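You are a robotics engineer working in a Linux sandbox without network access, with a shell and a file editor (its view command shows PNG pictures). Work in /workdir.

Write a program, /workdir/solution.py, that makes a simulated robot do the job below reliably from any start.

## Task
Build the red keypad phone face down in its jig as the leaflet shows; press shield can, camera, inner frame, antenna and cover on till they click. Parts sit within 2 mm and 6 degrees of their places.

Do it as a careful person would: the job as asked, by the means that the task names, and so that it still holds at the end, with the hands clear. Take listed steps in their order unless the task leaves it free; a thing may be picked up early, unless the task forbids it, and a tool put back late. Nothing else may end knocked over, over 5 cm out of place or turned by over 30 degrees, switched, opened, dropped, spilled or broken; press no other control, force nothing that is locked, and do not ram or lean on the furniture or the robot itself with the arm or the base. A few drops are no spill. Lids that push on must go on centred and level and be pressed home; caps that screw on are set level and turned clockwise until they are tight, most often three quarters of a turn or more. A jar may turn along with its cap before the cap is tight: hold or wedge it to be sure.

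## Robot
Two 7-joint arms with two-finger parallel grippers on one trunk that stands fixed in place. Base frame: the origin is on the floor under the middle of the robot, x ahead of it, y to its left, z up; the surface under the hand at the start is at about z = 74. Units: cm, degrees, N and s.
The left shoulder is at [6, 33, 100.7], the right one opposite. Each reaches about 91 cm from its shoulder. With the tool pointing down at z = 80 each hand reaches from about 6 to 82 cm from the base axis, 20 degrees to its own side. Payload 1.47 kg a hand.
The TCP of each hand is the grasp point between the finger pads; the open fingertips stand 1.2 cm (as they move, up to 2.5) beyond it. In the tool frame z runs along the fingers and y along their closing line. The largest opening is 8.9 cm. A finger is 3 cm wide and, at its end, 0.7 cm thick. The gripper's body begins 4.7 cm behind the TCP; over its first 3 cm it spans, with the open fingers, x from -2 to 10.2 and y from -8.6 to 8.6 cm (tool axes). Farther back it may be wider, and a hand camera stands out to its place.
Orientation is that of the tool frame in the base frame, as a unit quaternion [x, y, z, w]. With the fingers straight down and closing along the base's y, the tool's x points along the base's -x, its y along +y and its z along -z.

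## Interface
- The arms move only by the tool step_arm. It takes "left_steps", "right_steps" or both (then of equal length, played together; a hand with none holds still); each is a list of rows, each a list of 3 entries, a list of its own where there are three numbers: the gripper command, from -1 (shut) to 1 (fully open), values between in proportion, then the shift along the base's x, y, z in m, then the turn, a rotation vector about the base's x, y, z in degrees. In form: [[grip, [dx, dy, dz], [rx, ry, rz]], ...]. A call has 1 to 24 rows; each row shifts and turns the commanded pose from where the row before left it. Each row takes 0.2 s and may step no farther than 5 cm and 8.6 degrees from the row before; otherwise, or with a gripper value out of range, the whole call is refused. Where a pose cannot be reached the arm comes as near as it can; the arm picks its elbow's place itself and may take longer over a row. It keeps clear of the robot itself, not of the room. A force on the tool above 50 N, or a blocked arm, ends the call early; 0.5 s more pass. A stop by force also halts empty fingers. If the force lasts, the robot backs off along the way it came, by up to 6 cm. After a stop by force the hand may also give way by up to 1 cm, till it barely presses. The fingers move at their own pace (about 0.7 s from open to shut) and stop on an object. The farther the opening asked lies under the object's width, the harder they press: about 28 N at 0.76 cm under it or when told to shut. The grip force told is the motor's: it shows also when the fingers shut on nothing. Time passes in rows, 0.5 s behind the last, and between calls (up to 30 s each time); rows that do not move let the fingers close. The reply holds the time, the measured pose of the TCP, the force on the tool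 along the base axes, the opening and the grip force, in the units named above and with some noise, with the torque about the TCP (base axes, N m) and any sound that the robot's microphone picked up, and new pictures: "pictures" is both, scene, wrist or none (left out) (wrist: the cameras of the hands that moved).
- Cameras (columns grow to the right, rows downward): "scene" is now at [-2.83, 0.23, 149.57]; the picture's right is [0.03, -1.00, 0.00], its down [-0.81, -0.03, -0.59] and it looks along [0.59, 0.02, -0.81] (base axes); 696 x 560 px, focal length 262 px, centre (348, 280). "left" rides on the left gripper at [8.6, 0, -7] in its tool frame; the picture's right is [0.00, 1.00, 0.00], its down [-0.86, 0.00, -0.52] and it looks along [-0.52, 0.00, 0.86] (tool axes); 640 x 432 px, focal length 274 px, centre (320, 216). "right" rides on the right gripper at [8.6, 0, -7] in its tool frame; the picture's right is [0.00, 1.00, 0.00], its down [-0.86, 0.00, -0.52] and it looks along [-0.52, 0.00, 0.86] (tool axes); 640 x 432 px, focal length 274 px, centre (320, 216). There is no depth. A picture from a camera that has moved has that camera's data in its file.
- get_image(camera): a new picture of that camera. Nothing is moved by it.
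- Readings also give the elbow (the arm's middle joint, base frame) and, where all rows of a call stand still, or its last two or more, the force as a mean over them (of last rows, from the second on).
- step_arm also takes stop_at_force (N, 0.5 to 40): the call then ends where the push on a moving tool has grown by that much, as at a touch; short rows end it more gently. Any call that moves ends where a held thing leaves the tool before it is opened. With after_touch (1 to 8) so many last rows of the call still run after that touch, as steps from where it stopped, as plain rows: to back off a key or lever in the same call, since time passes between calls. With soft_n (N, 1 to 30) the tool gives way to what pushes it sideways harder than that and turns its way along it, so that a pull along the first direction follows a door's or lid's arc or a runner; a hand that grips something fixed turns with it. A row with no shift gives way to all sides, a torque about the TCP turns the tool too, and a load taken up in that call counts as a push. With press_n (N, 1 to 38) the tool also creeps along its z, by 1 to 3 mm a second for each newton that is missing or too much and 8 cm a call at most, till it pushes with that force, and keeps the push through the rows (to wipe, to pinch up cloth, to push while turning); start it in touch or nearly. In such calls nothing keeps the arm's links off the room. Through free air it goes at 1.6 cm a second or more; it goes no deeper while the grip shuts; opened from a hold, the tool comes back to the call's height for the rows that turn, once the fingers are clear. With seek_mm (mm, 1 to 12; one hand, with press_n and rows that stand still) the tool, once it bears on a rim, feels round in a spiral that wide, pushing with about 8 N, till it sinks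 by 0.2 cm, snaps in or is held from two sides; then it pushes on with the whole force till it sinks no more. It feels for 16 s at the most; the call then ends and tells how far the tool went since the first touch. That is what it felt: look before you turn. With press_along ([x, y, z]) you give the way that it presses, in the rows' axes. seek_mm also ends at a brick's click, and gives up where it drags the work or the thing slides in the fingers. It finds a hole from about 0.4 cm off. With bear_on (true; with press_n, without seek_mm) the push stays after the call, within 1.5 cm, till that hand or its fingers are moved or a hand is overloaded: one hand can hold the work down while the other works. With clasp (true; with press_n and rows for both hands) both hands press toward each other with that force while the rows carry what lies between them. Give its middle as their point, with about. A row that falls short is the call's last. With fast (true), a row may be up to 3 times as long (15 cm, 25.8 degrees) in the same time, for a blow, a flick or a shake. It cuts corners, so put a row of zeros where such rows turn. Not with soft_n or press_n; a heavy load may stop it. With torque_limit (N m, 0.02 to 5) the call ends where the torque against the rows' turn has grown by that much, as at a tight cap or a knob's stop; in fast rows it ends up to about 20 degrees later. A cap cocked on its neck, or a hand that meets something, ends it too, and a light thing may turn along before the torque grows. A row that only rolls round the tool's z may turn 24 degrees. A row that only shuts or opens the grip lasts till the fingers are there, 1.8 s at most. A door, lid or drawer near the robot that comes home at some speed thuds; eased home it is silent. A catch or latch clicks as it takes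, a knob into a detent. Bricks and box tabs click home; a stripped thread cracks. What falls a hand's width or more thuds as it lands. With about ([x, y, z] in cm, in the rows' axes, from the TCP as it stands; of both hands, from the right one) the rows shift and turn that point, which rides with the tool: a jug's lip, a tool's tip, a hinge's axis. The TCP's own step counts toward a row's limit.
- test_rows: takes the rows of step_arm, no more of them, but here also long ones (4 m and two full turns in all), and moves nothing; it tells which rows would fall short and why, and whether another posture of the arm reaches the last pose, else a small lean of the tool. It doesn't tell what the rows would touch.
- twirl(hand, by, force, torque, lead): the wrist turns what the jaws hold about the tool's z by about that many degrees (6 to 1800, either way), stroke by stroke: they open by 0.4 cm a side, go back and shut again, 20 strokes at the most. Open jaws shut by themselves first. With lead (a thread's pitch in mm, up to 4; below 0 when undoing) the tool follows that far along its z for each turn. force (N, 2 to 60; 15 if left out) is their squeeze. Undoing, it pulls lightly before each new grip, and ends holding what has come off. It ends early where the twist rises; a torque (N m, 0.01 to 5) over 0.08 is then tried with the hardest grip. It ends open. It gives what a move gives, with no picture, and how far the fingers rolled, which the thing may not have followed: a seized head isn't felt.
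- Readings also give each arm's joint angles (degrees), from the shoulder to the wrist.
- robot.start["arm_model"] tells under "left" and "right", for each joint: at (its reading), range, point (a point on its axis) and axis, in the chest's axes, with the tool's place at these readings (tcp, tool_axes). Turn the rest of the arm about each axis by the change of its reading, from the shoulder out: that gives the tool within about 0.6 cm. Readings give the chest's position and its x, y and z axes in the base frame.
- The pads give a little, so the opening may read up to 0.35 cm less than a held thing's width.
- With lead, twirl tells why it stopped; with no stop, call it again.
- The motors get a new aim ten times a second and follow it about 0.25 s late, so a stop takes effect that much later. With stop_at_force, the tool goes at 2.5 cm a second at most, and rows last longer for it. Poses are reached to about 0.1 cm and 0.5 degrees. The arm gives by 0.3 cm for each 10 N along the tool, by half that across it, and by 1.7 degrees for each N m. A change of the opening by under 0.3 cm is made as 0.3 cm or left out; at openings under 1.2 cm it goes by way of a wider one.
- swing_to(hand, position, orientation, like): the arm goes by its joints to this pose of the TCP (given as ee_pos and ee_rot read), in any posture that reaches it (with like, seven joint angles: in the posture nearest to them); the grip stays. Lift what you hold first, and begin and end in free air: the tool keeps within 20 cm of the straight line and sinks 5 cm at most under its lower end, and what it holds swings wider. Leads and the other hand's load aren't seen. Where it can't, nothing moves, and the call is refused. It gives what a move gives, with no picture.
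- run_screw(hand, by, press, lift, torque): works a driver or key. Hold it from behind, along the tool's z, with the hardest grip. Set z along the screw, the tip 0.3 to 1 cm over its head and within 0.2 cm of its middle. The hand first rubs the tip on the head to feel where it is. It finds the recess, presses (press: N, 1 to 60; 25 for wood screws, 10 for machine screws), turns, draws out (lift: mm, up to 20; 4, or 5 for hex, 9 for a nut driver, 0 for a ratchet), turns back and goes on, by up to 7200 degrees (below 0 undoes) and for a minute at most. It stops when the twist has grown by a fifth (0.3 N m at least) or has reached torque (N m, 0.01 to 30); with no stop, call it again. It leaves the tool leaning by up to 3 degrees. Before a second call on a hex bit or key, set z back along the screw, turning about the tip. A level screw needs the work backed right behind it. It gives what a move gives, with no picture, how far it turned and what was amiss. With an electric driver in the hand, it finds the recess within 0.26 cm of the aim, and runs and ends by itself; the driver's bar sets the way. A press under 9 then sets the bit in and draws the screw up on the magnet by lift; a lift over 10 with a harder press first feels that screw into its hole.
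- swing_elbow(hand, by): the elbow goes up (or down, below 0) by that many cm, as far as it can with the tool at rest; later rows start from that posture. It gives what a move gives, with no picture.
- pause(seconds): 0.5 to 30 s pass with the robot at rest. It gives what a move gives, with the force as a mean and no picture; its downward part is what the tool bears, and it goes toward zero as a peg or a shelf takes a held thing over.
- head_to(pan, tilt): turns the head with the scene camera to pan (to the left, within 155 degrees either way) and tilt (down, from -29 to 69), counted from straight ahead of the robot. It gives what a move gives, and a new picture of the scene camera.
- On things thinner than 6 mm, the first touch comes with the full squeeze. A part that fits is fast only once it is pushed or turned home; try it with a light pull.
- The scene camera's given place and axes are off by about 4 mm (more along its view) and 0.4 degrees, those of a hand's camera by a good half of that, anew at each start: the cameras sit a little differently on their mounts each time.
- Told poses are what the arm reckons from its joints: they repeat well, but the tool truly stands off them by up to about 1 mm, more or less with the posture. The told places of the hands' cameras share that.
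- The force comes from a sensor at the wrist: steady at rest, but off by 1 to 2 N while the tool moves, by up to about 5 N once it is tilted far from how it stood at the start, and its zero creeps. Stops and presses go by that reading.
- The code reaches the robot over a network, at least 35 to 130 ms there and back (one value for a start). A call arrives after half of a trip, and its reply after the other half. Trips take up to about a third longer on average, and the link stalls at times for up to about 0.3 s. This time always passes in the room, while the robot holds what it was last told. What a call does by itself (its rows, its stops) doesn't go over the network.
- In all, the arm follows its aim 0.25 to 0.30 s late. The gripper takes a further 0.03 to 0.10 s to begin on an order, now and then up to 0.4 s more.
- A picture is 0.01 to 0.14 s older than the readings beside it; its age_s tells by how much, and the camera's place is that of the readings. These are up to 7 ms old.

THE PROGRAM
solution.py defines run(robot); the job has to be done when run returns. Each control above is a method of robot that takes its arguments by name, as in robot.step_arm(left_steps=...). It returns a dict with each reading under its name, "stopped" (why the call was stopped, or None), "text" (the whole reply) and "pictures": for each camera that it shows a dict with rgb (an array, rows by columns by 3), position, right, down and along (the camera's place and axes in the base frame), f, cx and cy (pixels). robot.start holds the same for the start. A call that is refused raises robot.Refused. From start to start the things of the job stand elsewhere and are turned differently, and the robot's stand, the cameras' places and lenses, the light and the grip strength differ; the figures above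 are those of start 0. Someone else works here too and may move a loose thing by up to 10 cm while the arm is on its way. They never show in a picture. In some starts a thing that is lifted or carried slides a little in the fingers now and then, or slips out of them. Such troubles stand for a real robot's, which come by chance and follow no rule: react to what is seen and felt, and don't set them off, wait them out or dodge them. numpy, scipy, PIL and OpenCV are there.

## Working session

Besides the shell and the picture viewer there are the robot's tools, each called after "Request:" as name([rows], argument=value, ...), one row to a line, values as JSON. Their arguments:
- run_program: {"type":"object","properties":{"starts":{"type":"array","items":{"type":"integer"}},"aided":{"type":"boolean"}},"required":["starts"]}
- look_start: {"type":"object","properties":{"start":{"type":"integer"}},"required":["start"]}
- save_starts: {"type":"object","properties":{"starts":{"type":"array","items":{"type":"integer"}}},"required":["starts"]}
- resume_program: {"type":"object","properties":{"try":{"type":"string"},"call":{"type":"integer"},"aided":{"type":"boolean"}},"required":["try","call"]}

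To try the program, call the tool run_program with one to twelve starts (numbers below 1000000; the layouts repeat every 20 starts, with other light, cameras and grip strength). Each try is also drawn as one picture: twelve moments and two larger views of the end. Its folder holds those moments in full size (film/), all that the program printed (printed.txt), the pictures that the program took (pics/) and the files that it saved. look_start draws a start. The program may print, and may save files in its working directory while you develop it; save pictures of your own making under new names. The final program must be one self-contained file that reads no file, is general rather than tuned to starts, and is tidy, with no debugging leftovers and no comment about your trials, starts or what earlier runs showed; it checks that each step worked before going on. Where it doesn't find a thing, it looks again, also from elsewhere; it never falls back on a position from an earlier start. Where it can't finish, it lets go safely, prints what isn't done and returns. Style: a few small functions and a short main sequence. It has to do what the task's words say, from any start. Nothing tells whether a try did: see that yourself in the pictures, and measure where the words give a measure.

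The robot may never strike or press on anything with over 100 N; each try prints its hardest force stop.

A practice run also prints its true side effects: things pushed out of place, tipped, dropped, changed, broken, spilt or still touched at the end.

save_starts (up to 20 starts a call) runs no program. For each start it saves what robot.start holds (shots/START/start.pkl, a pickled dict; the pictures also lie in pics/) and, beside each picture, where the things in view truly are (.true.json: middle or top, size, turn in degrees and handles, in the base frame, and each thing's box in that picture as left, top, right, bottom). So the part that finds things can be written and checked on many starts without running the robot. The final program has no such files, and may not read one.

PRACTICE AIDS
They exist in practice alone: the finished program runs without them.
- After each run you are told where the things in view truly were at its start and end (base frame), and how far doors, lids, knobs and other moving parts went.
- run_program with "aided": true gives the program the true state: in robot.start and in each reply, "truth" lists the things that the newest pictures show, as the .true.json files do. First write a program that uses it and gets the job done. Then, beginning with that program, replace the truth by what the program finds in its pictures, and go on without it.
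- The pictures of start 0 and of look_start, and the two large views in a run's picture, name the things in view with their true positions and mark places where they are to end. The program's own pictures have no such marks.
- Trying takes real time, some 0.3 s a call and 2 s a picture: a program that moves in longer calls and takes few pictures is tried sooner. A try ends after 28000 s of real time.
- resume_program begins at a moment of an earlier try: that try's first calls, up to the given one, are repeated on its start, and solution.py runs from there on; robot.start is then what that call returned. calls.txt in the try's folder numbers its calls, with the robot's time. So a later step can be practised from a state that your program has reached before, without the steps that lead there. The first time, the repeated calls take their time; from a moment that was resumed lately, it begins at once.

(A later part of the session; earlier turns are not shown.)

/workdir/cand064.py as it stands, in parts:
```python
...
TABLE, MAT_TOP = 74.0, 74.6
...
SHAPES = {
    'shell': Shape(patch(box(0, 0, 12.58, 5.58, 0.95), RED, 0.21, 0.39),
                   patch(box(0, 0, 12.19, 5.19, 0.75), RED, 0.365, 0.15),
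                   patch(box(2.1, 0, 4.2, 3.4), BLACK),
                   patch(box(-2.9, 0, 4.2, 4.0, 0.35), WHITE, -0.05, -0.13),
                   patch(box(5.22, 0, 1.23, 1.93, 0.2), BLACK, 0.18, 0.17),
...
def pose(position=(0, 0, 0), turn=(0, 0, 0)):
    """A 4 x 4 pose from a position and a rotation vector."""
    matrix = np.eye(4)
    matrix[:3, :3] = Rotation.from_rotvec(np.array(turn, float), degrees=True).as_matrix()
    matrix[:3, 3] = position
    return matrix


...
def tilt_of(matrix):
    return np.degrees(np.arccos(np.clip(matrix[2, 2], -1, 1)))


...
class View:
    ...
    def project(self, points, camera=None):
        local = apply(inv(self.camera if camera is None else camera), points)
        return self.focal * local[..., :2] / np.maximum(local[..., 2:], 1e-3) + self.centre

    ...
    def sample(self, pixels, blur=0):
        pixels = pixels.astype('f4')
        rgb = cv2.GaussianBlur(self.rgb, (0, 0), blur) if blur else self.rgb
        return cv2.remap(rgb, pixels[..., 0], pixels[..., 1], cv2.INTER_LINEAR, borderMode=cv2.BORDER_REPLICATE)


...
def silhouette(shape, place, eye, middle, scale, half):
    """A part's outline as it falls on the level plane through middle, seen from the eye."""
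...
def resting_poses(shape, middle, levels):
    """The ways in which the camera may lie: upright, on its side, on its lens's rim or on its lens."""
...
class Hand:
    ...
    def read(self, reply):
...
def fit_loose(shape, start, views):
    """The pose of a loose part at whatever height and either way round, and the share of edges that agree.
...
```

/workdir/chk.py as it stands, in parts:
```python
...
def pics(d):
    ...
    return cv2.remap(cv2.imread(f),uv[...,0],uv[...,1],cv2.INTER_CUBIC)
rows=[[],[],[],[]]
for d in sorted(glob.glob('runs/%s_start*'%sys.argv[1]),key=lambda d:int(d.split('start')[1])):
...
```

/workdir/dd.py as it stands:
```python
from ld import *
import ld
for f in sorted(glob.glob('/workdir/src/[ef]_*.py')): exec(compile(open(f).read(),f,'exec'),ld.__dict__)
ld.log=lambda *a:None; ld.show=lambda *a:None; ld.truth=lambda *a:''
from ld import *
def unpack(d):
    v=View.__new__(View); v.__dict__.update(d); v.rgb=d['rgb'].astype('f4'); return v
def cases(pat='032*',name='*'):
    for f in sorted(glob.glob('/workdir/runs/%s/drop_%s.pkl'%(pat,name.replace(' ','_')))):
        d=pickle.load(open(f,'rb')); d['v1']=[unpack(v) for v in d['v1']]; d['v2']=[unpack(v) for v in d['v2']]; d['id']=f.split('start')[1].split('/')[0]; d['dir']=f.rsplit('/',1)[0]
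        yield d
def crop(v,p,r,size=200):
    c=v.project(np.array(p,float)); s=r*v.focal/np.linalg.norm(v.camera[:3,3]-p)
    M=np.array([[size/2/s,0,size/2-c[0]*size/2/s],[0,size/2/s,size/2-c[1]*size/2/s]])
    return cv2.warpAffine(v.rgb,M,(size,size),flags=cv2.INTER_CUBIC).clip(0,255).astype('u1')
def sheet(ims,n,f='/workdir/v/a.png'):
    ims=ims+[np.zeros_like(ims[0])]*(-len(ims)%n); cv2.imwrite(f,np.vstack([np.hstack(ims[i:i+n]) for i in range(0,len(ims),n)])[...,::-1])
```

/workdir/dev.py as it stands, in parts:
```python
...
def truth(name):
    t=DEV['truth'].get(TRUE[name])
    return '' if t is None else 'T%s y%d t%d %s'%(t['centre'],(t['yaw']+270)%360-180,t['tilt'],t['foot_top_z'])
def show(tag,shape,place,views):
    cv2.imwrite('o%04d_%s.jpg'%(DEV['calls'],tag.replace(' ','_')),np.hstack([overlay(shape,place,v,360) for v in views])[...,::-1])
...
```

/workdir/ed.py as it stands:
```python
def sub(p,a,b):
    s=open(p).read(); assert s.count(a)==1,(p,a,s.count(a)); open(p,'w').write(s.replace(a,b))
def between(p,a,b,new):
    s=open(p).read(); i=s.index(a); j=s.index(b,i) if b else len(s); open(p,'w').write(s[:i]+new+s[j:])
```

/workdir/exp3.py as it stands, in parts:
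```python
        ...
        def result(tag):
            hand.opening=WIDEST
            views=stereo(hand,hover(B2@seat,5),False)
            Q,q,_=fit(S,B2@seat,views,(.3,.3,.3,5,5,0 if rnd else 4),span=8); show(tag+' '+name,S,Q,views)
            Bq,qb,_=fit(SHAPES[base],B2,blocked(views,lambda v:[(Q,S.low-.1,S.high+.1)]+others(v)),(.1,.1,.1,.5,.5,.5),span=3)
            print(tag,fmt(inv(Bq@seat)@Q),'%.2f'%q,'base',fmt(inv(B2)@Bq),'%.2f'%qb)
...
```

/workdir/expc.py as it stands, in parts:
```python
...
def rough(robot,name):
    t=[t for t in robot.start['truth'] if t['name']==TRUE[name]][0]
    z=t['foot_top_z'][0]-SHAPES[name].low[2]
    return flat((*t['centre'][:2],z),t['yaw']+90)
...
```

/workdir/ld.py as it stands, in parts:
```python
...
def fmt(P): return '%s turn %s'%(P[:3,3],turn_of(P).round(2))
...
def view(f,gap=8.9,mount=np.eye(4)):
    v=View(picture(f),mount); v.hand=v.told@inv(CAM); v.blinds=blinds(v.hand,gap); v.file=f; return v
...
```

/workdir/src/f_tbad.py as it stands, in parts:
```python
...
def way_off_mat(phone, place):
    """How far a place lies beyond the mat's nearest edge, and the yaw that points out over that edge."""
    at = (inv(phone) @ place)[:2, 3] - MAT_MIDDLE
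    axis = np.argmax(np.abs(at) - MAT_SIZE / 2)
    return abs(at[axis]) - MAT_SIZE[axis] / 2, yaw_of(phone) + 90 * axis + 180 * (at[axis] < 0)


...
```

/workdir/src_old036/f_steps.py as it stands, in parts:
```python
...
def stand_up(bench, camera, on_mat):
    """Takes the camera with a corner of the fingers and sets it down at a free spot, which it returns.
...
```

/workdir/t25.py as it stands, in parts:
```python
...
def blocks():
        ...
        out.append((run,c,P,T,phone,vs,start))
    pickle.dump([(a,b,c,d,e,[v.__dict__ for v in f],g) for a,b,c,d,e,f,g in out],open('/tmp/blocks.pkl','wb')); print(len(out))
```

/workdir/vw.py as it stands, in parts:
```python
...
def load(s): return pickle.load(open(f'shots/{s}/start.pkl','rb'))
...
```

```bash
cd /workdir && cat > t26.py <<'EOF'
from dd import *
import dd
from multiprocessing import Pool
S=SHAPES['camera']
D=[(a,b,c,d,e,[unpack(v) for v in f],g) for a,b,c,d,e,f,g in pickle.load(open('/tmp/blocks.pkl','rb'))]
def fb(shape, rough, views, on_mat, ring=0, bright=0, scale=20, half=30, span=24):
    middle, steps = np.r_[rough[:2, 3], MAT_TOP + 0.3], np.arange(-half - span, half + span + 1) / scale
    points = middle + np.stack(np.meshgrid(steps, steps, [0]), axis=-1)[:, :, 0]
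    raw=[view.sample(view.project(points)) for view in views]
    images = [im @ np.array((-1, 0, 1) if on_mat else (1, 1, 1), 'f4') for im in raw]
    masks = [np.clip((0.63 - image / np.median(image)) / 0.15, -1, 1) for image in images]
    if bright and on_mat:
        masks=[np.minimum(m,np.clip((bright-im.sum(2)/np.median(im.sum(2)))/.1,-1,1)) for m,im in zip(masks,raw)]
    results = []
    for place in resting_poses(shape, middle, [MAT_TOP] if on_mat else [TABLE, TABLE + 0.3, MAT_TOP]):
        outlines = [silhouette(shape, place, view.camera[:3, 3], middle, scale, half) for view in views]
        temps=[o*(1+ring)-ring*cv2.dilate(o,np.ones((9,9))) for o in outlines] if on_mat else outlines
        _, score, _, at = cv2.minMaxLoc(sum(cv2.matchTemplate(*pair, cv2.TM_CCORR) for pair in zip(masks, temps)))
        results.append((score, pose((*(np.array(at) - span) / scale, 0)) @ place, score / np.abs(temps).sum()))
    return max(results, key=lambda result: result[0])[1:],masks,raw
def one(k):
    run,c,P,T,phone,vs,start=D[k]; on=way_off_mat(phone,start)[0]<-1.8
    s='%s %4d on%d T%s'%(run[:3]+run[9:],c,on,'?' if T is None else T[1]); 
    for ring,bright in((0,0),(.5,0),(0,.9),(.5,.9)):
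        (p,sh),masks,raw=fb(S,start,vs,on,ring,bright)
        s+=' | t%3d %.2f d%.1f'%(tilt_of(p),sh,np.linalg.norm(p[:2,3]-(T[0][:2] if T else P[:2,3])))
    p,sh=fit_loose(S,start,vs); s+=' || loose t%d %.2f z%.2f'%(tilt_of(p),sh,p[2,3])
    return s,np.vstack([np.hstack([r.clip(0,255).astype('u1') for r in raw]),np.hstack([np.dstack([(m*127+128).astype('u1')]*3) for m in masks])])
with Pool(6) as pool: R=pool.map(one,range(len(D)))
for k,r in enumerate(R): print(k,r[0]); cv2.putText(r[1],str(k),(3,16),0,.6,(255,255,0),2)
sheet([r[1] for r in R],7)
EOF
time OMP_NUM_THREADS=1 python t26.py
```

```text
0 0327  202 on1 T0 | t 89 0.91 d0.6 | t117 0.78 d0.4 | t 89 0.91 d0.6 | t117 0.78 d0.4 || loose t0 0.41 z75.68
1 0361  556 on1 T0 | t  0 0.96 d0.1 | t  0 0.86 d0.1 | t  0 0.95 d0.1 | t  0 0.85 d0.1 || loose t0 0.85 z75.11
2 0361  579 on1 T0 | t  0 0.94 d0.1 | t  0 0.85 d0.1 | t  0 0.94 d0.1 | t  0 0.85 d0.1 || loose t0 0.90 z75.10
3 0361  605 on1 T0 | t  0 0.95 d0.1 | t  0 0.90 d0.1 | t  0 0.92 d0.1 | t  0 0.88 d0.1 || loose t0 0.86 z75.12
4 0362  475 on1 T0 | t  0 0.97 d0.0 | t177 0.86 d0.1 | t  0 0.97 d0.0 | t177 0.86 d0.1 || loose t0 0.85 z75.24
5 0363  472 on1 T0 | t  0 0.93 d0.2 | t  0 0.85 d0.2 | t  0 0.93 d0.2 | t  0 0.85 d0.2 || loose t0 0.69 z75.13
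6 0364  490 on1 T0 | t  0 0.94 d0.1 | t  0 0.90 d0.1 | t  0 0.94 d0.1 | t  0 0.90 d0.1 || loose t0 0.69 z75.13
7 0364  513 on1 T90 | t 89 0.96 d0.2 | t 89 0.88 d0.2 | t 89 0.95 d0.2 | t 89 0.88 d0.2 || loose t0 0.29 z75.67
8 0365  860 on1 T0 | t177 1.00 d1.2 | t  0 0.73 d0.1 | t  0 0.92 d0.1 | t  0 0.80 d0.1 || loose t0 0.67 z75.14
9 0365  920 on1 T0 | t117 0.99 d1.5 | t  0 0.76 d0.4 | t  0 0.94 d0.4 | t  0 0.84 d0.4 || loose t0 0.73 z75.11
10 0365  937 on1 T0 | t117 1.00 d1.4 | t177 0.78 d0.1 | t177 0.95 d0.1 | t177 0.80 d0.1 || loose t0 0.75 z75.46
11 0366  738 on0 T0 | t  0 0.68 d0.1 | t  0 0.68 d0.1 | t  0 0.68 d0.1 | t  0 0.68 d0.1 || loose t0 0.75 z75.12
12 0366  758 on1 T0 | t  0 0.92 d0.2 | t  0 0.88 d0.2 | t  0 0.89 d0.2 | t  0 0.86 d0.2 || loose t0 0.77 z75.19
13 0366  783 on1 T90 | t117 0.81 d0.4 | t117 0.79 d0.4 | t117 0.81 d0.4 | t117 0.79 d0.4 || loose t0 0.31 z75.34
14 04887  324 on1 T? | t 89 0.91 d0.4 | t 89 0.89 d0.4 | t 89 0.91 d0.4 | t 89 0.89 d0.4 || loose t0 0.49 z75.69
15 04888  329 on1 T? | t 89 0.91 d0.5 | t117 0.76 d0.2 | t 89 0.91 d0.5 | t117 0.76 d0.2 || loose t0 0.39 z75.71
16 06013  392 on1 T90 | t117 1.00 d0.9 | t117 0.66 d0.2 | t 89 0.91 d0.3 | t117 0.74 d0.2 || loose t0 0.44 z75.49
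17 06014  326 on1 T0 | t 89 0.94 d0.5 | t117 0.78 d0.1 | t 89 0.94 d0.5 | t117 0.78 d0.1 || loose t0 0.37 z75.59
18 06017  801 on1 T0 | t  0 0.91 d0.1 | t  0 0.87 d0.1 | t  0 0.88 d0.1 | t  0 0.85 d0.1 || loose t0 0.79 z75.16
19 0607  312 on1 T0 | t 89 0.89 d0.4 | t 89 0.84 d0.3 | t 89 0.89 d0.4 | t 89 0.84 d0.3 || loose t5 0.43 z75.66
20 0608  353 on1 T0 | t 89 0.95 d0.5 | t117 0.75 d0.1 | t 89 0.95 d0.5 | t117 0.75 d0.1 || loose t16 0.40 z75.88
21 064115  472 on1 T0 | t177 0.89 d0.0 | t177 0.79 d0.1 | t177 0.89 d0.0 | t177 0.79 d0.1 || loose t0 0.87 z75.24
22 064115  499 on1 T0 | t  0 0.95 d0.3 | t  0 0.86 d0.3 | t  0 0.94 d0.3 | t  0 0.86 d0.3 || loose t0 0.90 z75.25
23 064115  526 on1 T0 | t177 0.92 d0.3 | t177 0.84 d0.3 | t177 0.91 d0.3 | t177 0.83 d0.3 || loose t0 0.90 z75.25
24 064115  553 on1 T0 | t  0 0.97 d0.3 | t  0 0.87 d0.3 | t  0 0.96 d0.3 | t  0 0.86 d0.3 || loose t0 0.88 z75.20
25 064115  580 on1 T0 | t  0 0.97 d0.2 | t  0 0.87 d0.2 | t  0 0.96 d0.2 | t  0 0.86 d0.2 || loose t0 0.89 z75.19
real	0m18.929s
user	0m34.595s
sys	0m0.574s
```

View /workdir/v/a.png

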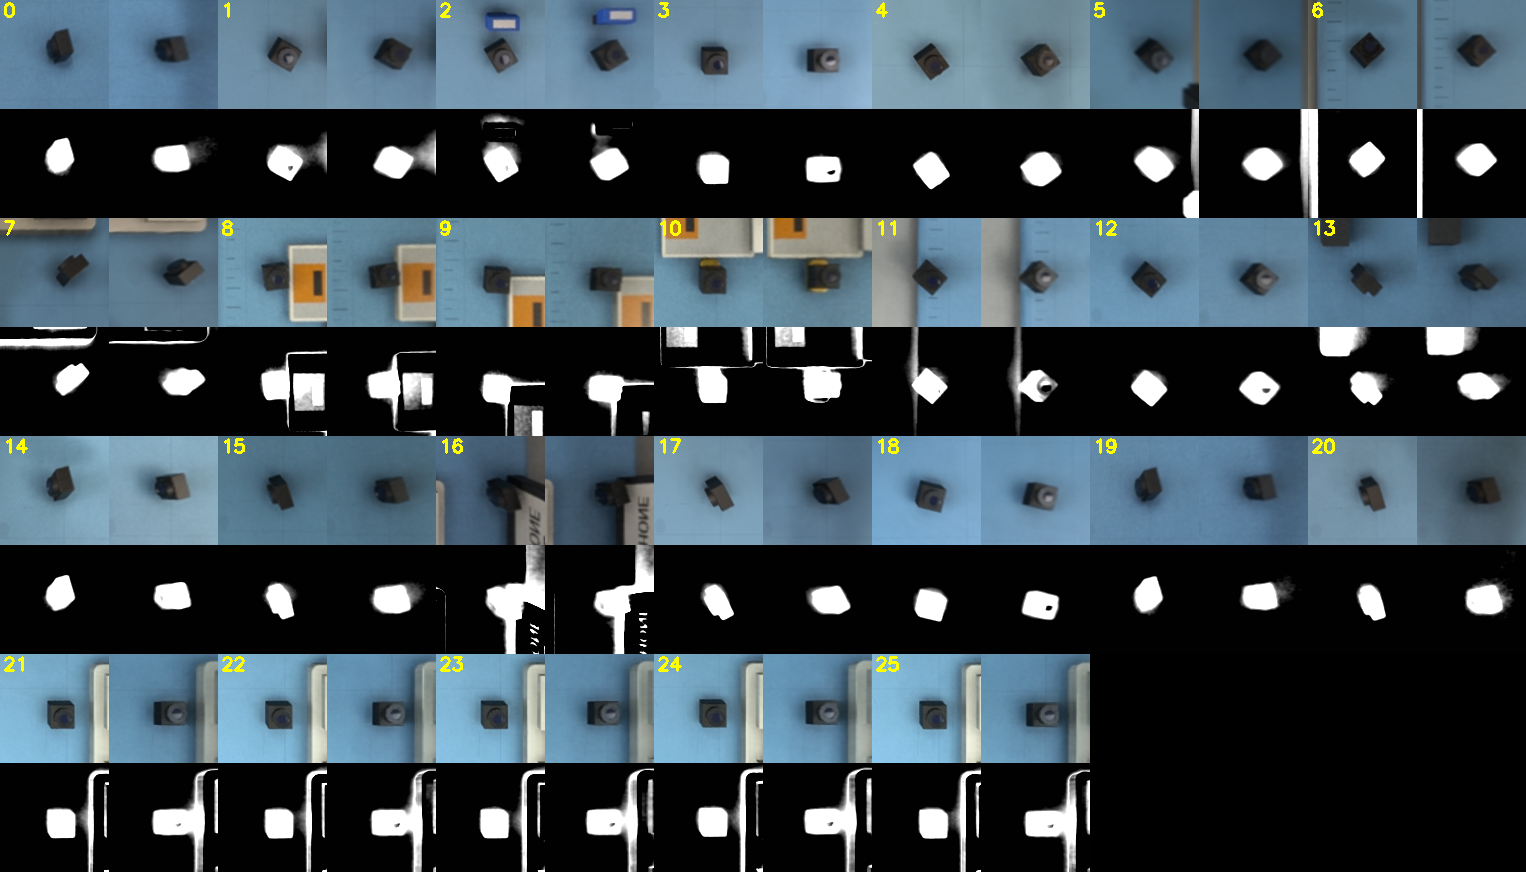

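```bash
cd /workdir && cat > e2.py <<'EOF'
from ed import *
between('src/f_steps.py',"            start, share = fit_block(","        part, share = fit_loose(shape, start, views)\n        log('found'",'''            block, share = fit_block(shape, start, views, on_mat)
            log('block', fmt(block), 'tilt %d' % tilt_of(block), '%.2f' % share, truth(step.name)); show('block', shape, block, views)  #dev
            if on_mat and tilt_of(block) < 10:
                start = block
            elif share > 0.5 and (not on_mat or fit_loose(shape, start, views)[1] < 0.63):
                rough = stand_up(bench, step, block, on_mat)
                continue
''')
between('src/c_wfind.py','def fit_block(','    results = []\n    for place in resting_poses','''def camera_mask(image, on_mat):
    """1 where a picture may show the black camera and -1 where not. On the mat its hue tells it from its shadow."""
    def lacks(channels, limit):
        level = image @ np.array(channels, 'f4')
        return np.clip((limit - level / np.median(level)) / 0.15, -1, 1)

    return np.minimum(lacks((-1, 0, 1), 0.63), lacks((1, 1, 1), 0.92)) if on_mat else lacks((1, 1, 1), 0.63)


def fit_block(shape, rough, views, on_mat, scale=20, half=30, span=24):
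    """The camera's resting pose whose outline best covers what the views show of it, and how well, up to 1."""
    middle, steps = np.r_[rough[:2, 3], MAT_TOP + 0.3], np.arange(-half - span, half + span + 1) / scale
    points = middle + np.stack(np.meshgrid(steps, steps, [0]), axis=-1)[:, :, 0]
    masks = [camera_mask(view.sample(view.project(points)), on_mat) for view in views]
''')
EOF
python e2.py; cat > t27.py <<'EOF'
from dd import *
from multiprocessing import Pool
S=SHAPES['camera']
D=[(a,b,c,d,e,[unpack(v) for v in f],g) for a,b,c,d,e,f,g in pickle.load(open('/tmp/blocks.pkl','rb'))]
def one(k):
    run,c,P,T,phone,vs,start=D[k]; on=way_off_mat(phone,start)[0]<-1.8
    block,share=fit_block(S,start,vs,on); s='t%3d %.2f '%(tilt_of(block),share)
    if on and tilt_of(block)<10: start=block
    elif share>.5 and (not on or fit_loose(S,start,vs)[1]<.63): return s+'stand up'
    p,sh=fit_loose(S,start,vs); return s+'upright %.2f %s'%(sh,(p[:3,3]-T[0]).round(2) if T else '')
with Pool(6) as pool:
    for k,r in enumerate(pool.map(one,range(len(D)))): print(k,r)
EOF
OMP_NUM_THREADS=1 python t27.py
```

```text
0 t 89 0.91 stand up
1 t  0 0.95 upright 0.85 [0.07 0.07 0.11]
2 t  0 0.93 upright 0.90 [ 0.01 -0.02  0.1 ]
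3 t  0 0.92 upright 0.86 [0.07 0.01 0.12]
4 t  0 0.97 upright 0.85 [-0.04 -0.03  0.24]
5 t  0 0.93 upright 0.69 [0.01 0.24 0.14]
6 t  0 0.94 upright 0.70 [-0.01  0.05  0.13]
7 t 89 0.95 stand up
8 t  0 0.93 upright 0.67 [ 0.07 -0.05  0.14]
9 t  0 0.94 upright 0.73 [0.33 0.24 0.11]
10 t177 0.95 upright 0.75 [ 0.04 -0.02  0.06]
11 t  0 0.68 stand up
12 t  0 0.90 upright 0.76 [ 0.11 -0.05  0.2 ]
13 t117 0.81 stand up
14 t 89 0.91 stand up
15 t 89 0.91 stand up
16 t 89 0.92 stand up
17 t 89 0.94 stand up
18 t  0 0.88 upright 0.78 [ 0.13 -0.04  0.16]
19 t 89 0.89 stand up
20 t 89 0.95 stand up
21 t177 0.89 upright 0.87 [-0.02  0.08  0.24]
22 t  0 0.94 upright 0.90 [-0.14  0.23  0.25]
23 t177 0.91 upright 0.90 [0.01 0.31 0.25]
24 t  0 0.96 upright 0.88 [0.03 0.34 0.2 ]
25 t  0 0.96 upright 0.89 [0.03 0.19 0.19]
```

```bash
cd /workdir && cat > chk2.py <<'EOF'
import sys; sys.argv=['x','064']
exec(open('chk.py').read().split('rows=[[]')[0])
P=pics('runs/064_start116'); ph=P[-1][3]
num=lambda p:int(p[0].split('/')[-1].split('_')[0])
i0=[i for i,p in enumerate(P) if np.hypot(*(p[3]-ph)[:2]-(5,-18.5))<1][0]
sel=P[i0-1:i0+25]
print('; '.join('%s %s'%(p[0].split('/')[-1][:-4],(p[3]-ph).round(1)) for p in sel))
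ims=[]
for p in sel[1::2]:
    im=cv2.imread(p[0])[90:330,200:440].copy(); cv2.putText(im,p[0].split('/')[-1][:-4],(3,16),0,.6,(0,255,255),2); ims.append(im)
ims+=[np.zeros_like(im)]*(-len(ims)%5)
cv2.imwrite('v/a.png',np.vstack([np.hstack(ims[i:i+5]) for i in range(0,len(ims),5)]))
EOF
python chk2.py
```

```text
542_right [ -0.2 -23.8  -1.6]; 544_right [  4.7 -19.4  -1.5]; 562_right [-1.3 -7.1 -1.2]; 564_right [ 3.7 -2.5 -1.2]; 582_right [ 8.3 -6.9 -0.7]; 584_right [ 3.8 -2.  -0.8]; 591_right [ 8.5 -6.9  3.7]; 593_right [ 4.  -1.9  3.8]; 597_left [ 5.9 13.3 -1.5]; 599_left [ 0.6  9.2 -1.4]; 601_left [-14.2  18.1  10.8]; 603_left [ 0.8 18.2 10.8]; 608_right [-14.  -19.8  10.7]; 610_right [  0.8 -19.9  10.7]; 614_left [ 4.6 -9.3 -1.5]; 616_left [ -2.2 -10.1  -1.5]; 618_left [-0.7  2.3 -1.5]; 620_left [ 4.3 -2.3 -1.5]; 622_left [-18.2   4.1  10.8]; 624_left [-7.2 30.2 10.9]; 626_left [ 4.8  9.  10.8]; 631_right [-18.1  -5.8  10.7]; 633_right [ -7.2 -31.9  10.8]; 635_right [  4.7 -11.   10.7]; 639_left [-3.8  1.7 -1.4]; 641_left [-8.1 -3.4 -1.4]
```

View /workdir/v/a.png

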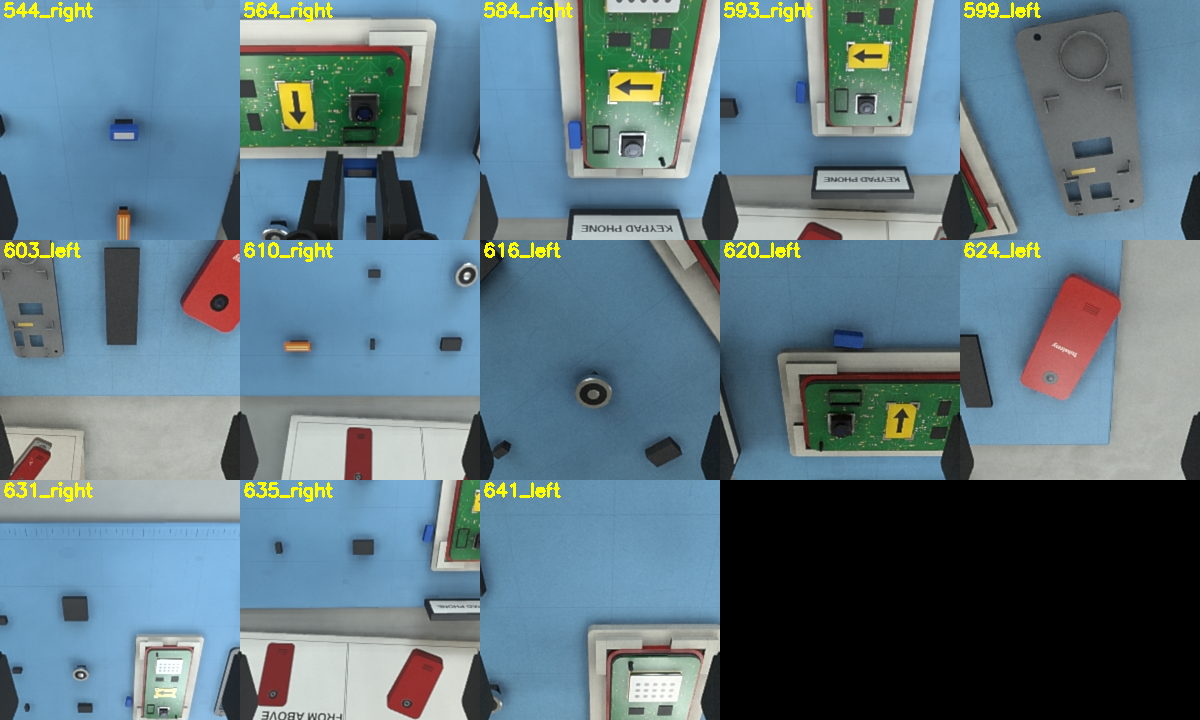

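```bash
cd /workdir; cmp solution.py cand064.py && echo same; wc -l solution.py; diff -r src src_old064; cat build.py | head -60
```

```text
same
1344 solution.py
diff -r src/c_wfind.py src_old064/c_wfind.py
134,142d133
< def camera_mask(image, on_mat):
<     """1 where a picture may show the black camera and -1 where not. On the mat its hue tells it from its shadow."""
<     def lacks(channels, limit):
<         level = image @ np.array(channels, 'f4')
<         return np.clip((limit - level / np.median(level)) / 0.15, -1, 1)
< 
<     return np.minimum(lacks((-1, 0, 1), 0.63), lacks((1, 1, 1), 0.92)) if on_mat else lacks((1, 1, 1), 0.63)
< 
< 
144c135
<     """The camera's resting pose whose outline best covers what the views show of it, and how well, up to 1."""
---
>     """The resting pose whose outline best covers what is not blue (on the mat) or dark, and how well, up to 1."""
147c138,139
<     masks = [camera_mask(view.sample(view.project(points)), on_mat) for view in views]
---
>     images = [view.sample(view.project(points)) @ np.array((-1, 0, 1) if on_mat else (1, 1, 1), 'f4') for view in views]
>     masks = [np.clip((0.63 - image / np.median(image)) / 0.15, -1, 1) for image in images]
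diff -r src/f_steps.py src_old064/f_steps.py
76,81c76,79
<             block, share = fit_block(shape, start, views, on_mat)
<             log('block', fmt(block), 'tilt %d' % tilt_of(block), '%.2f' % share, truth(step.name)); show('block', shape, block, views)  #dev
<             if on_mat and tilt_of(block) < 10:
<                 start = block
<             elif share > 0.5 and (not on_mat or fit_loose(shape, start, views)[1] < 0.63):
<                 rough = stand_up(bench, step, block, on_mat)
---
>             start, share = fit_block(shape, start, views, on_mat)
>             log('block', fmt(start), 'tilt %d' % tilt_of(start), '%.2f' % share, truth(step.name)); show('block', shape, start, views)  #dev
>             if share > 0.5 and (tilt_of(start) > 10 or not on_mat):
>                 rough = stand_up(bench, step, start, on_mat)
import sys,glob,re
src=''.join(open(f).read() for f in sorted(glob.glob('/workdir/src/[a-%s]_*.py'%(sys.argv[1]))))
if len(sys.argv)>2:
    d=open('/workdir/dv.py').read(); src+='\n'+d[d.index('def overlay'):d.index('def grid')]
    for f in sys.argv[2:]: src+=open(f).read()
else:
    src=''.join(l for l in src.splitlines(True) if not l.rstrip().endswith('#dev')).replace(' @ ERR(step)','')
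open('/workdir/solution.py','w').write(src)
```

```bash
cd /workdir; python build.py g; awk 'length>120' solution.py; grep -n "log(\|#dev\|truth\|show(\|open(" solution.py; python -c "import solution; print('ok')"; diff solution.py cand064.py; cp solution.py cand065.py; cp -r src src_old065; python -m pyflakes solution.py 2>/dev/null
```

```text
ok
458,466d457
< def camera_mask(image, on_mat):
<     """1 where a picture may show the black camera and -1 where not. On the mat its hue tells it from its shadow."""
<     def lacks(channels, limit):
<         level = image @ np.array(channels, 'f4')
<         return np.clip((limit - level / np.median(level)) / 0.15, -1, 1)
< 
<     return np.minimum(lacks((-1, 0, 1), 0.63), lacks((1, 1, 1), 0.92)) if on_mat else lacks((1, 1, 1), 0.63)
< 
< 
468c459
<     """The camera's resting pose whose outline best covers what the views show of it, and how well, up to 1."""
---
>     """The resting pose whose outline best covers what is not blue (on the mat) or dark, and how well, up to 1."""
471c462,463
<     masks = [camera_mask(view.sample(view.project(points)), on_mat) for view in views]
---
>     images = [view.sample(view.project(points)) @ np.array((-1, 0, 1) if on_mat else (1, 1, 1), 'f4') for view in views]
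>     masks = [np.clip((0.63 - image / np.median(image)) / 0.15, -1, 1) for image in images]
885,889c877,879
<             block, share = fit_block(shape, start, views, on_mat)
<             if on_mat and tilt_of(block) < 10:
<                 start = block
<             elif share > 0.5 and (not on_mat or fit_loose(shape, start, views)[1] < 0.63):
<                 rough = stand_up(bench, step, block, on_mat)
---
>             start, share = fit_block(shape, start, views, on_mat)
>             if share > 0.5 and (tilt_of(start) > 10 or not on_mat):
>                 rough = stand_up(bench, step, start, on_mat)
```

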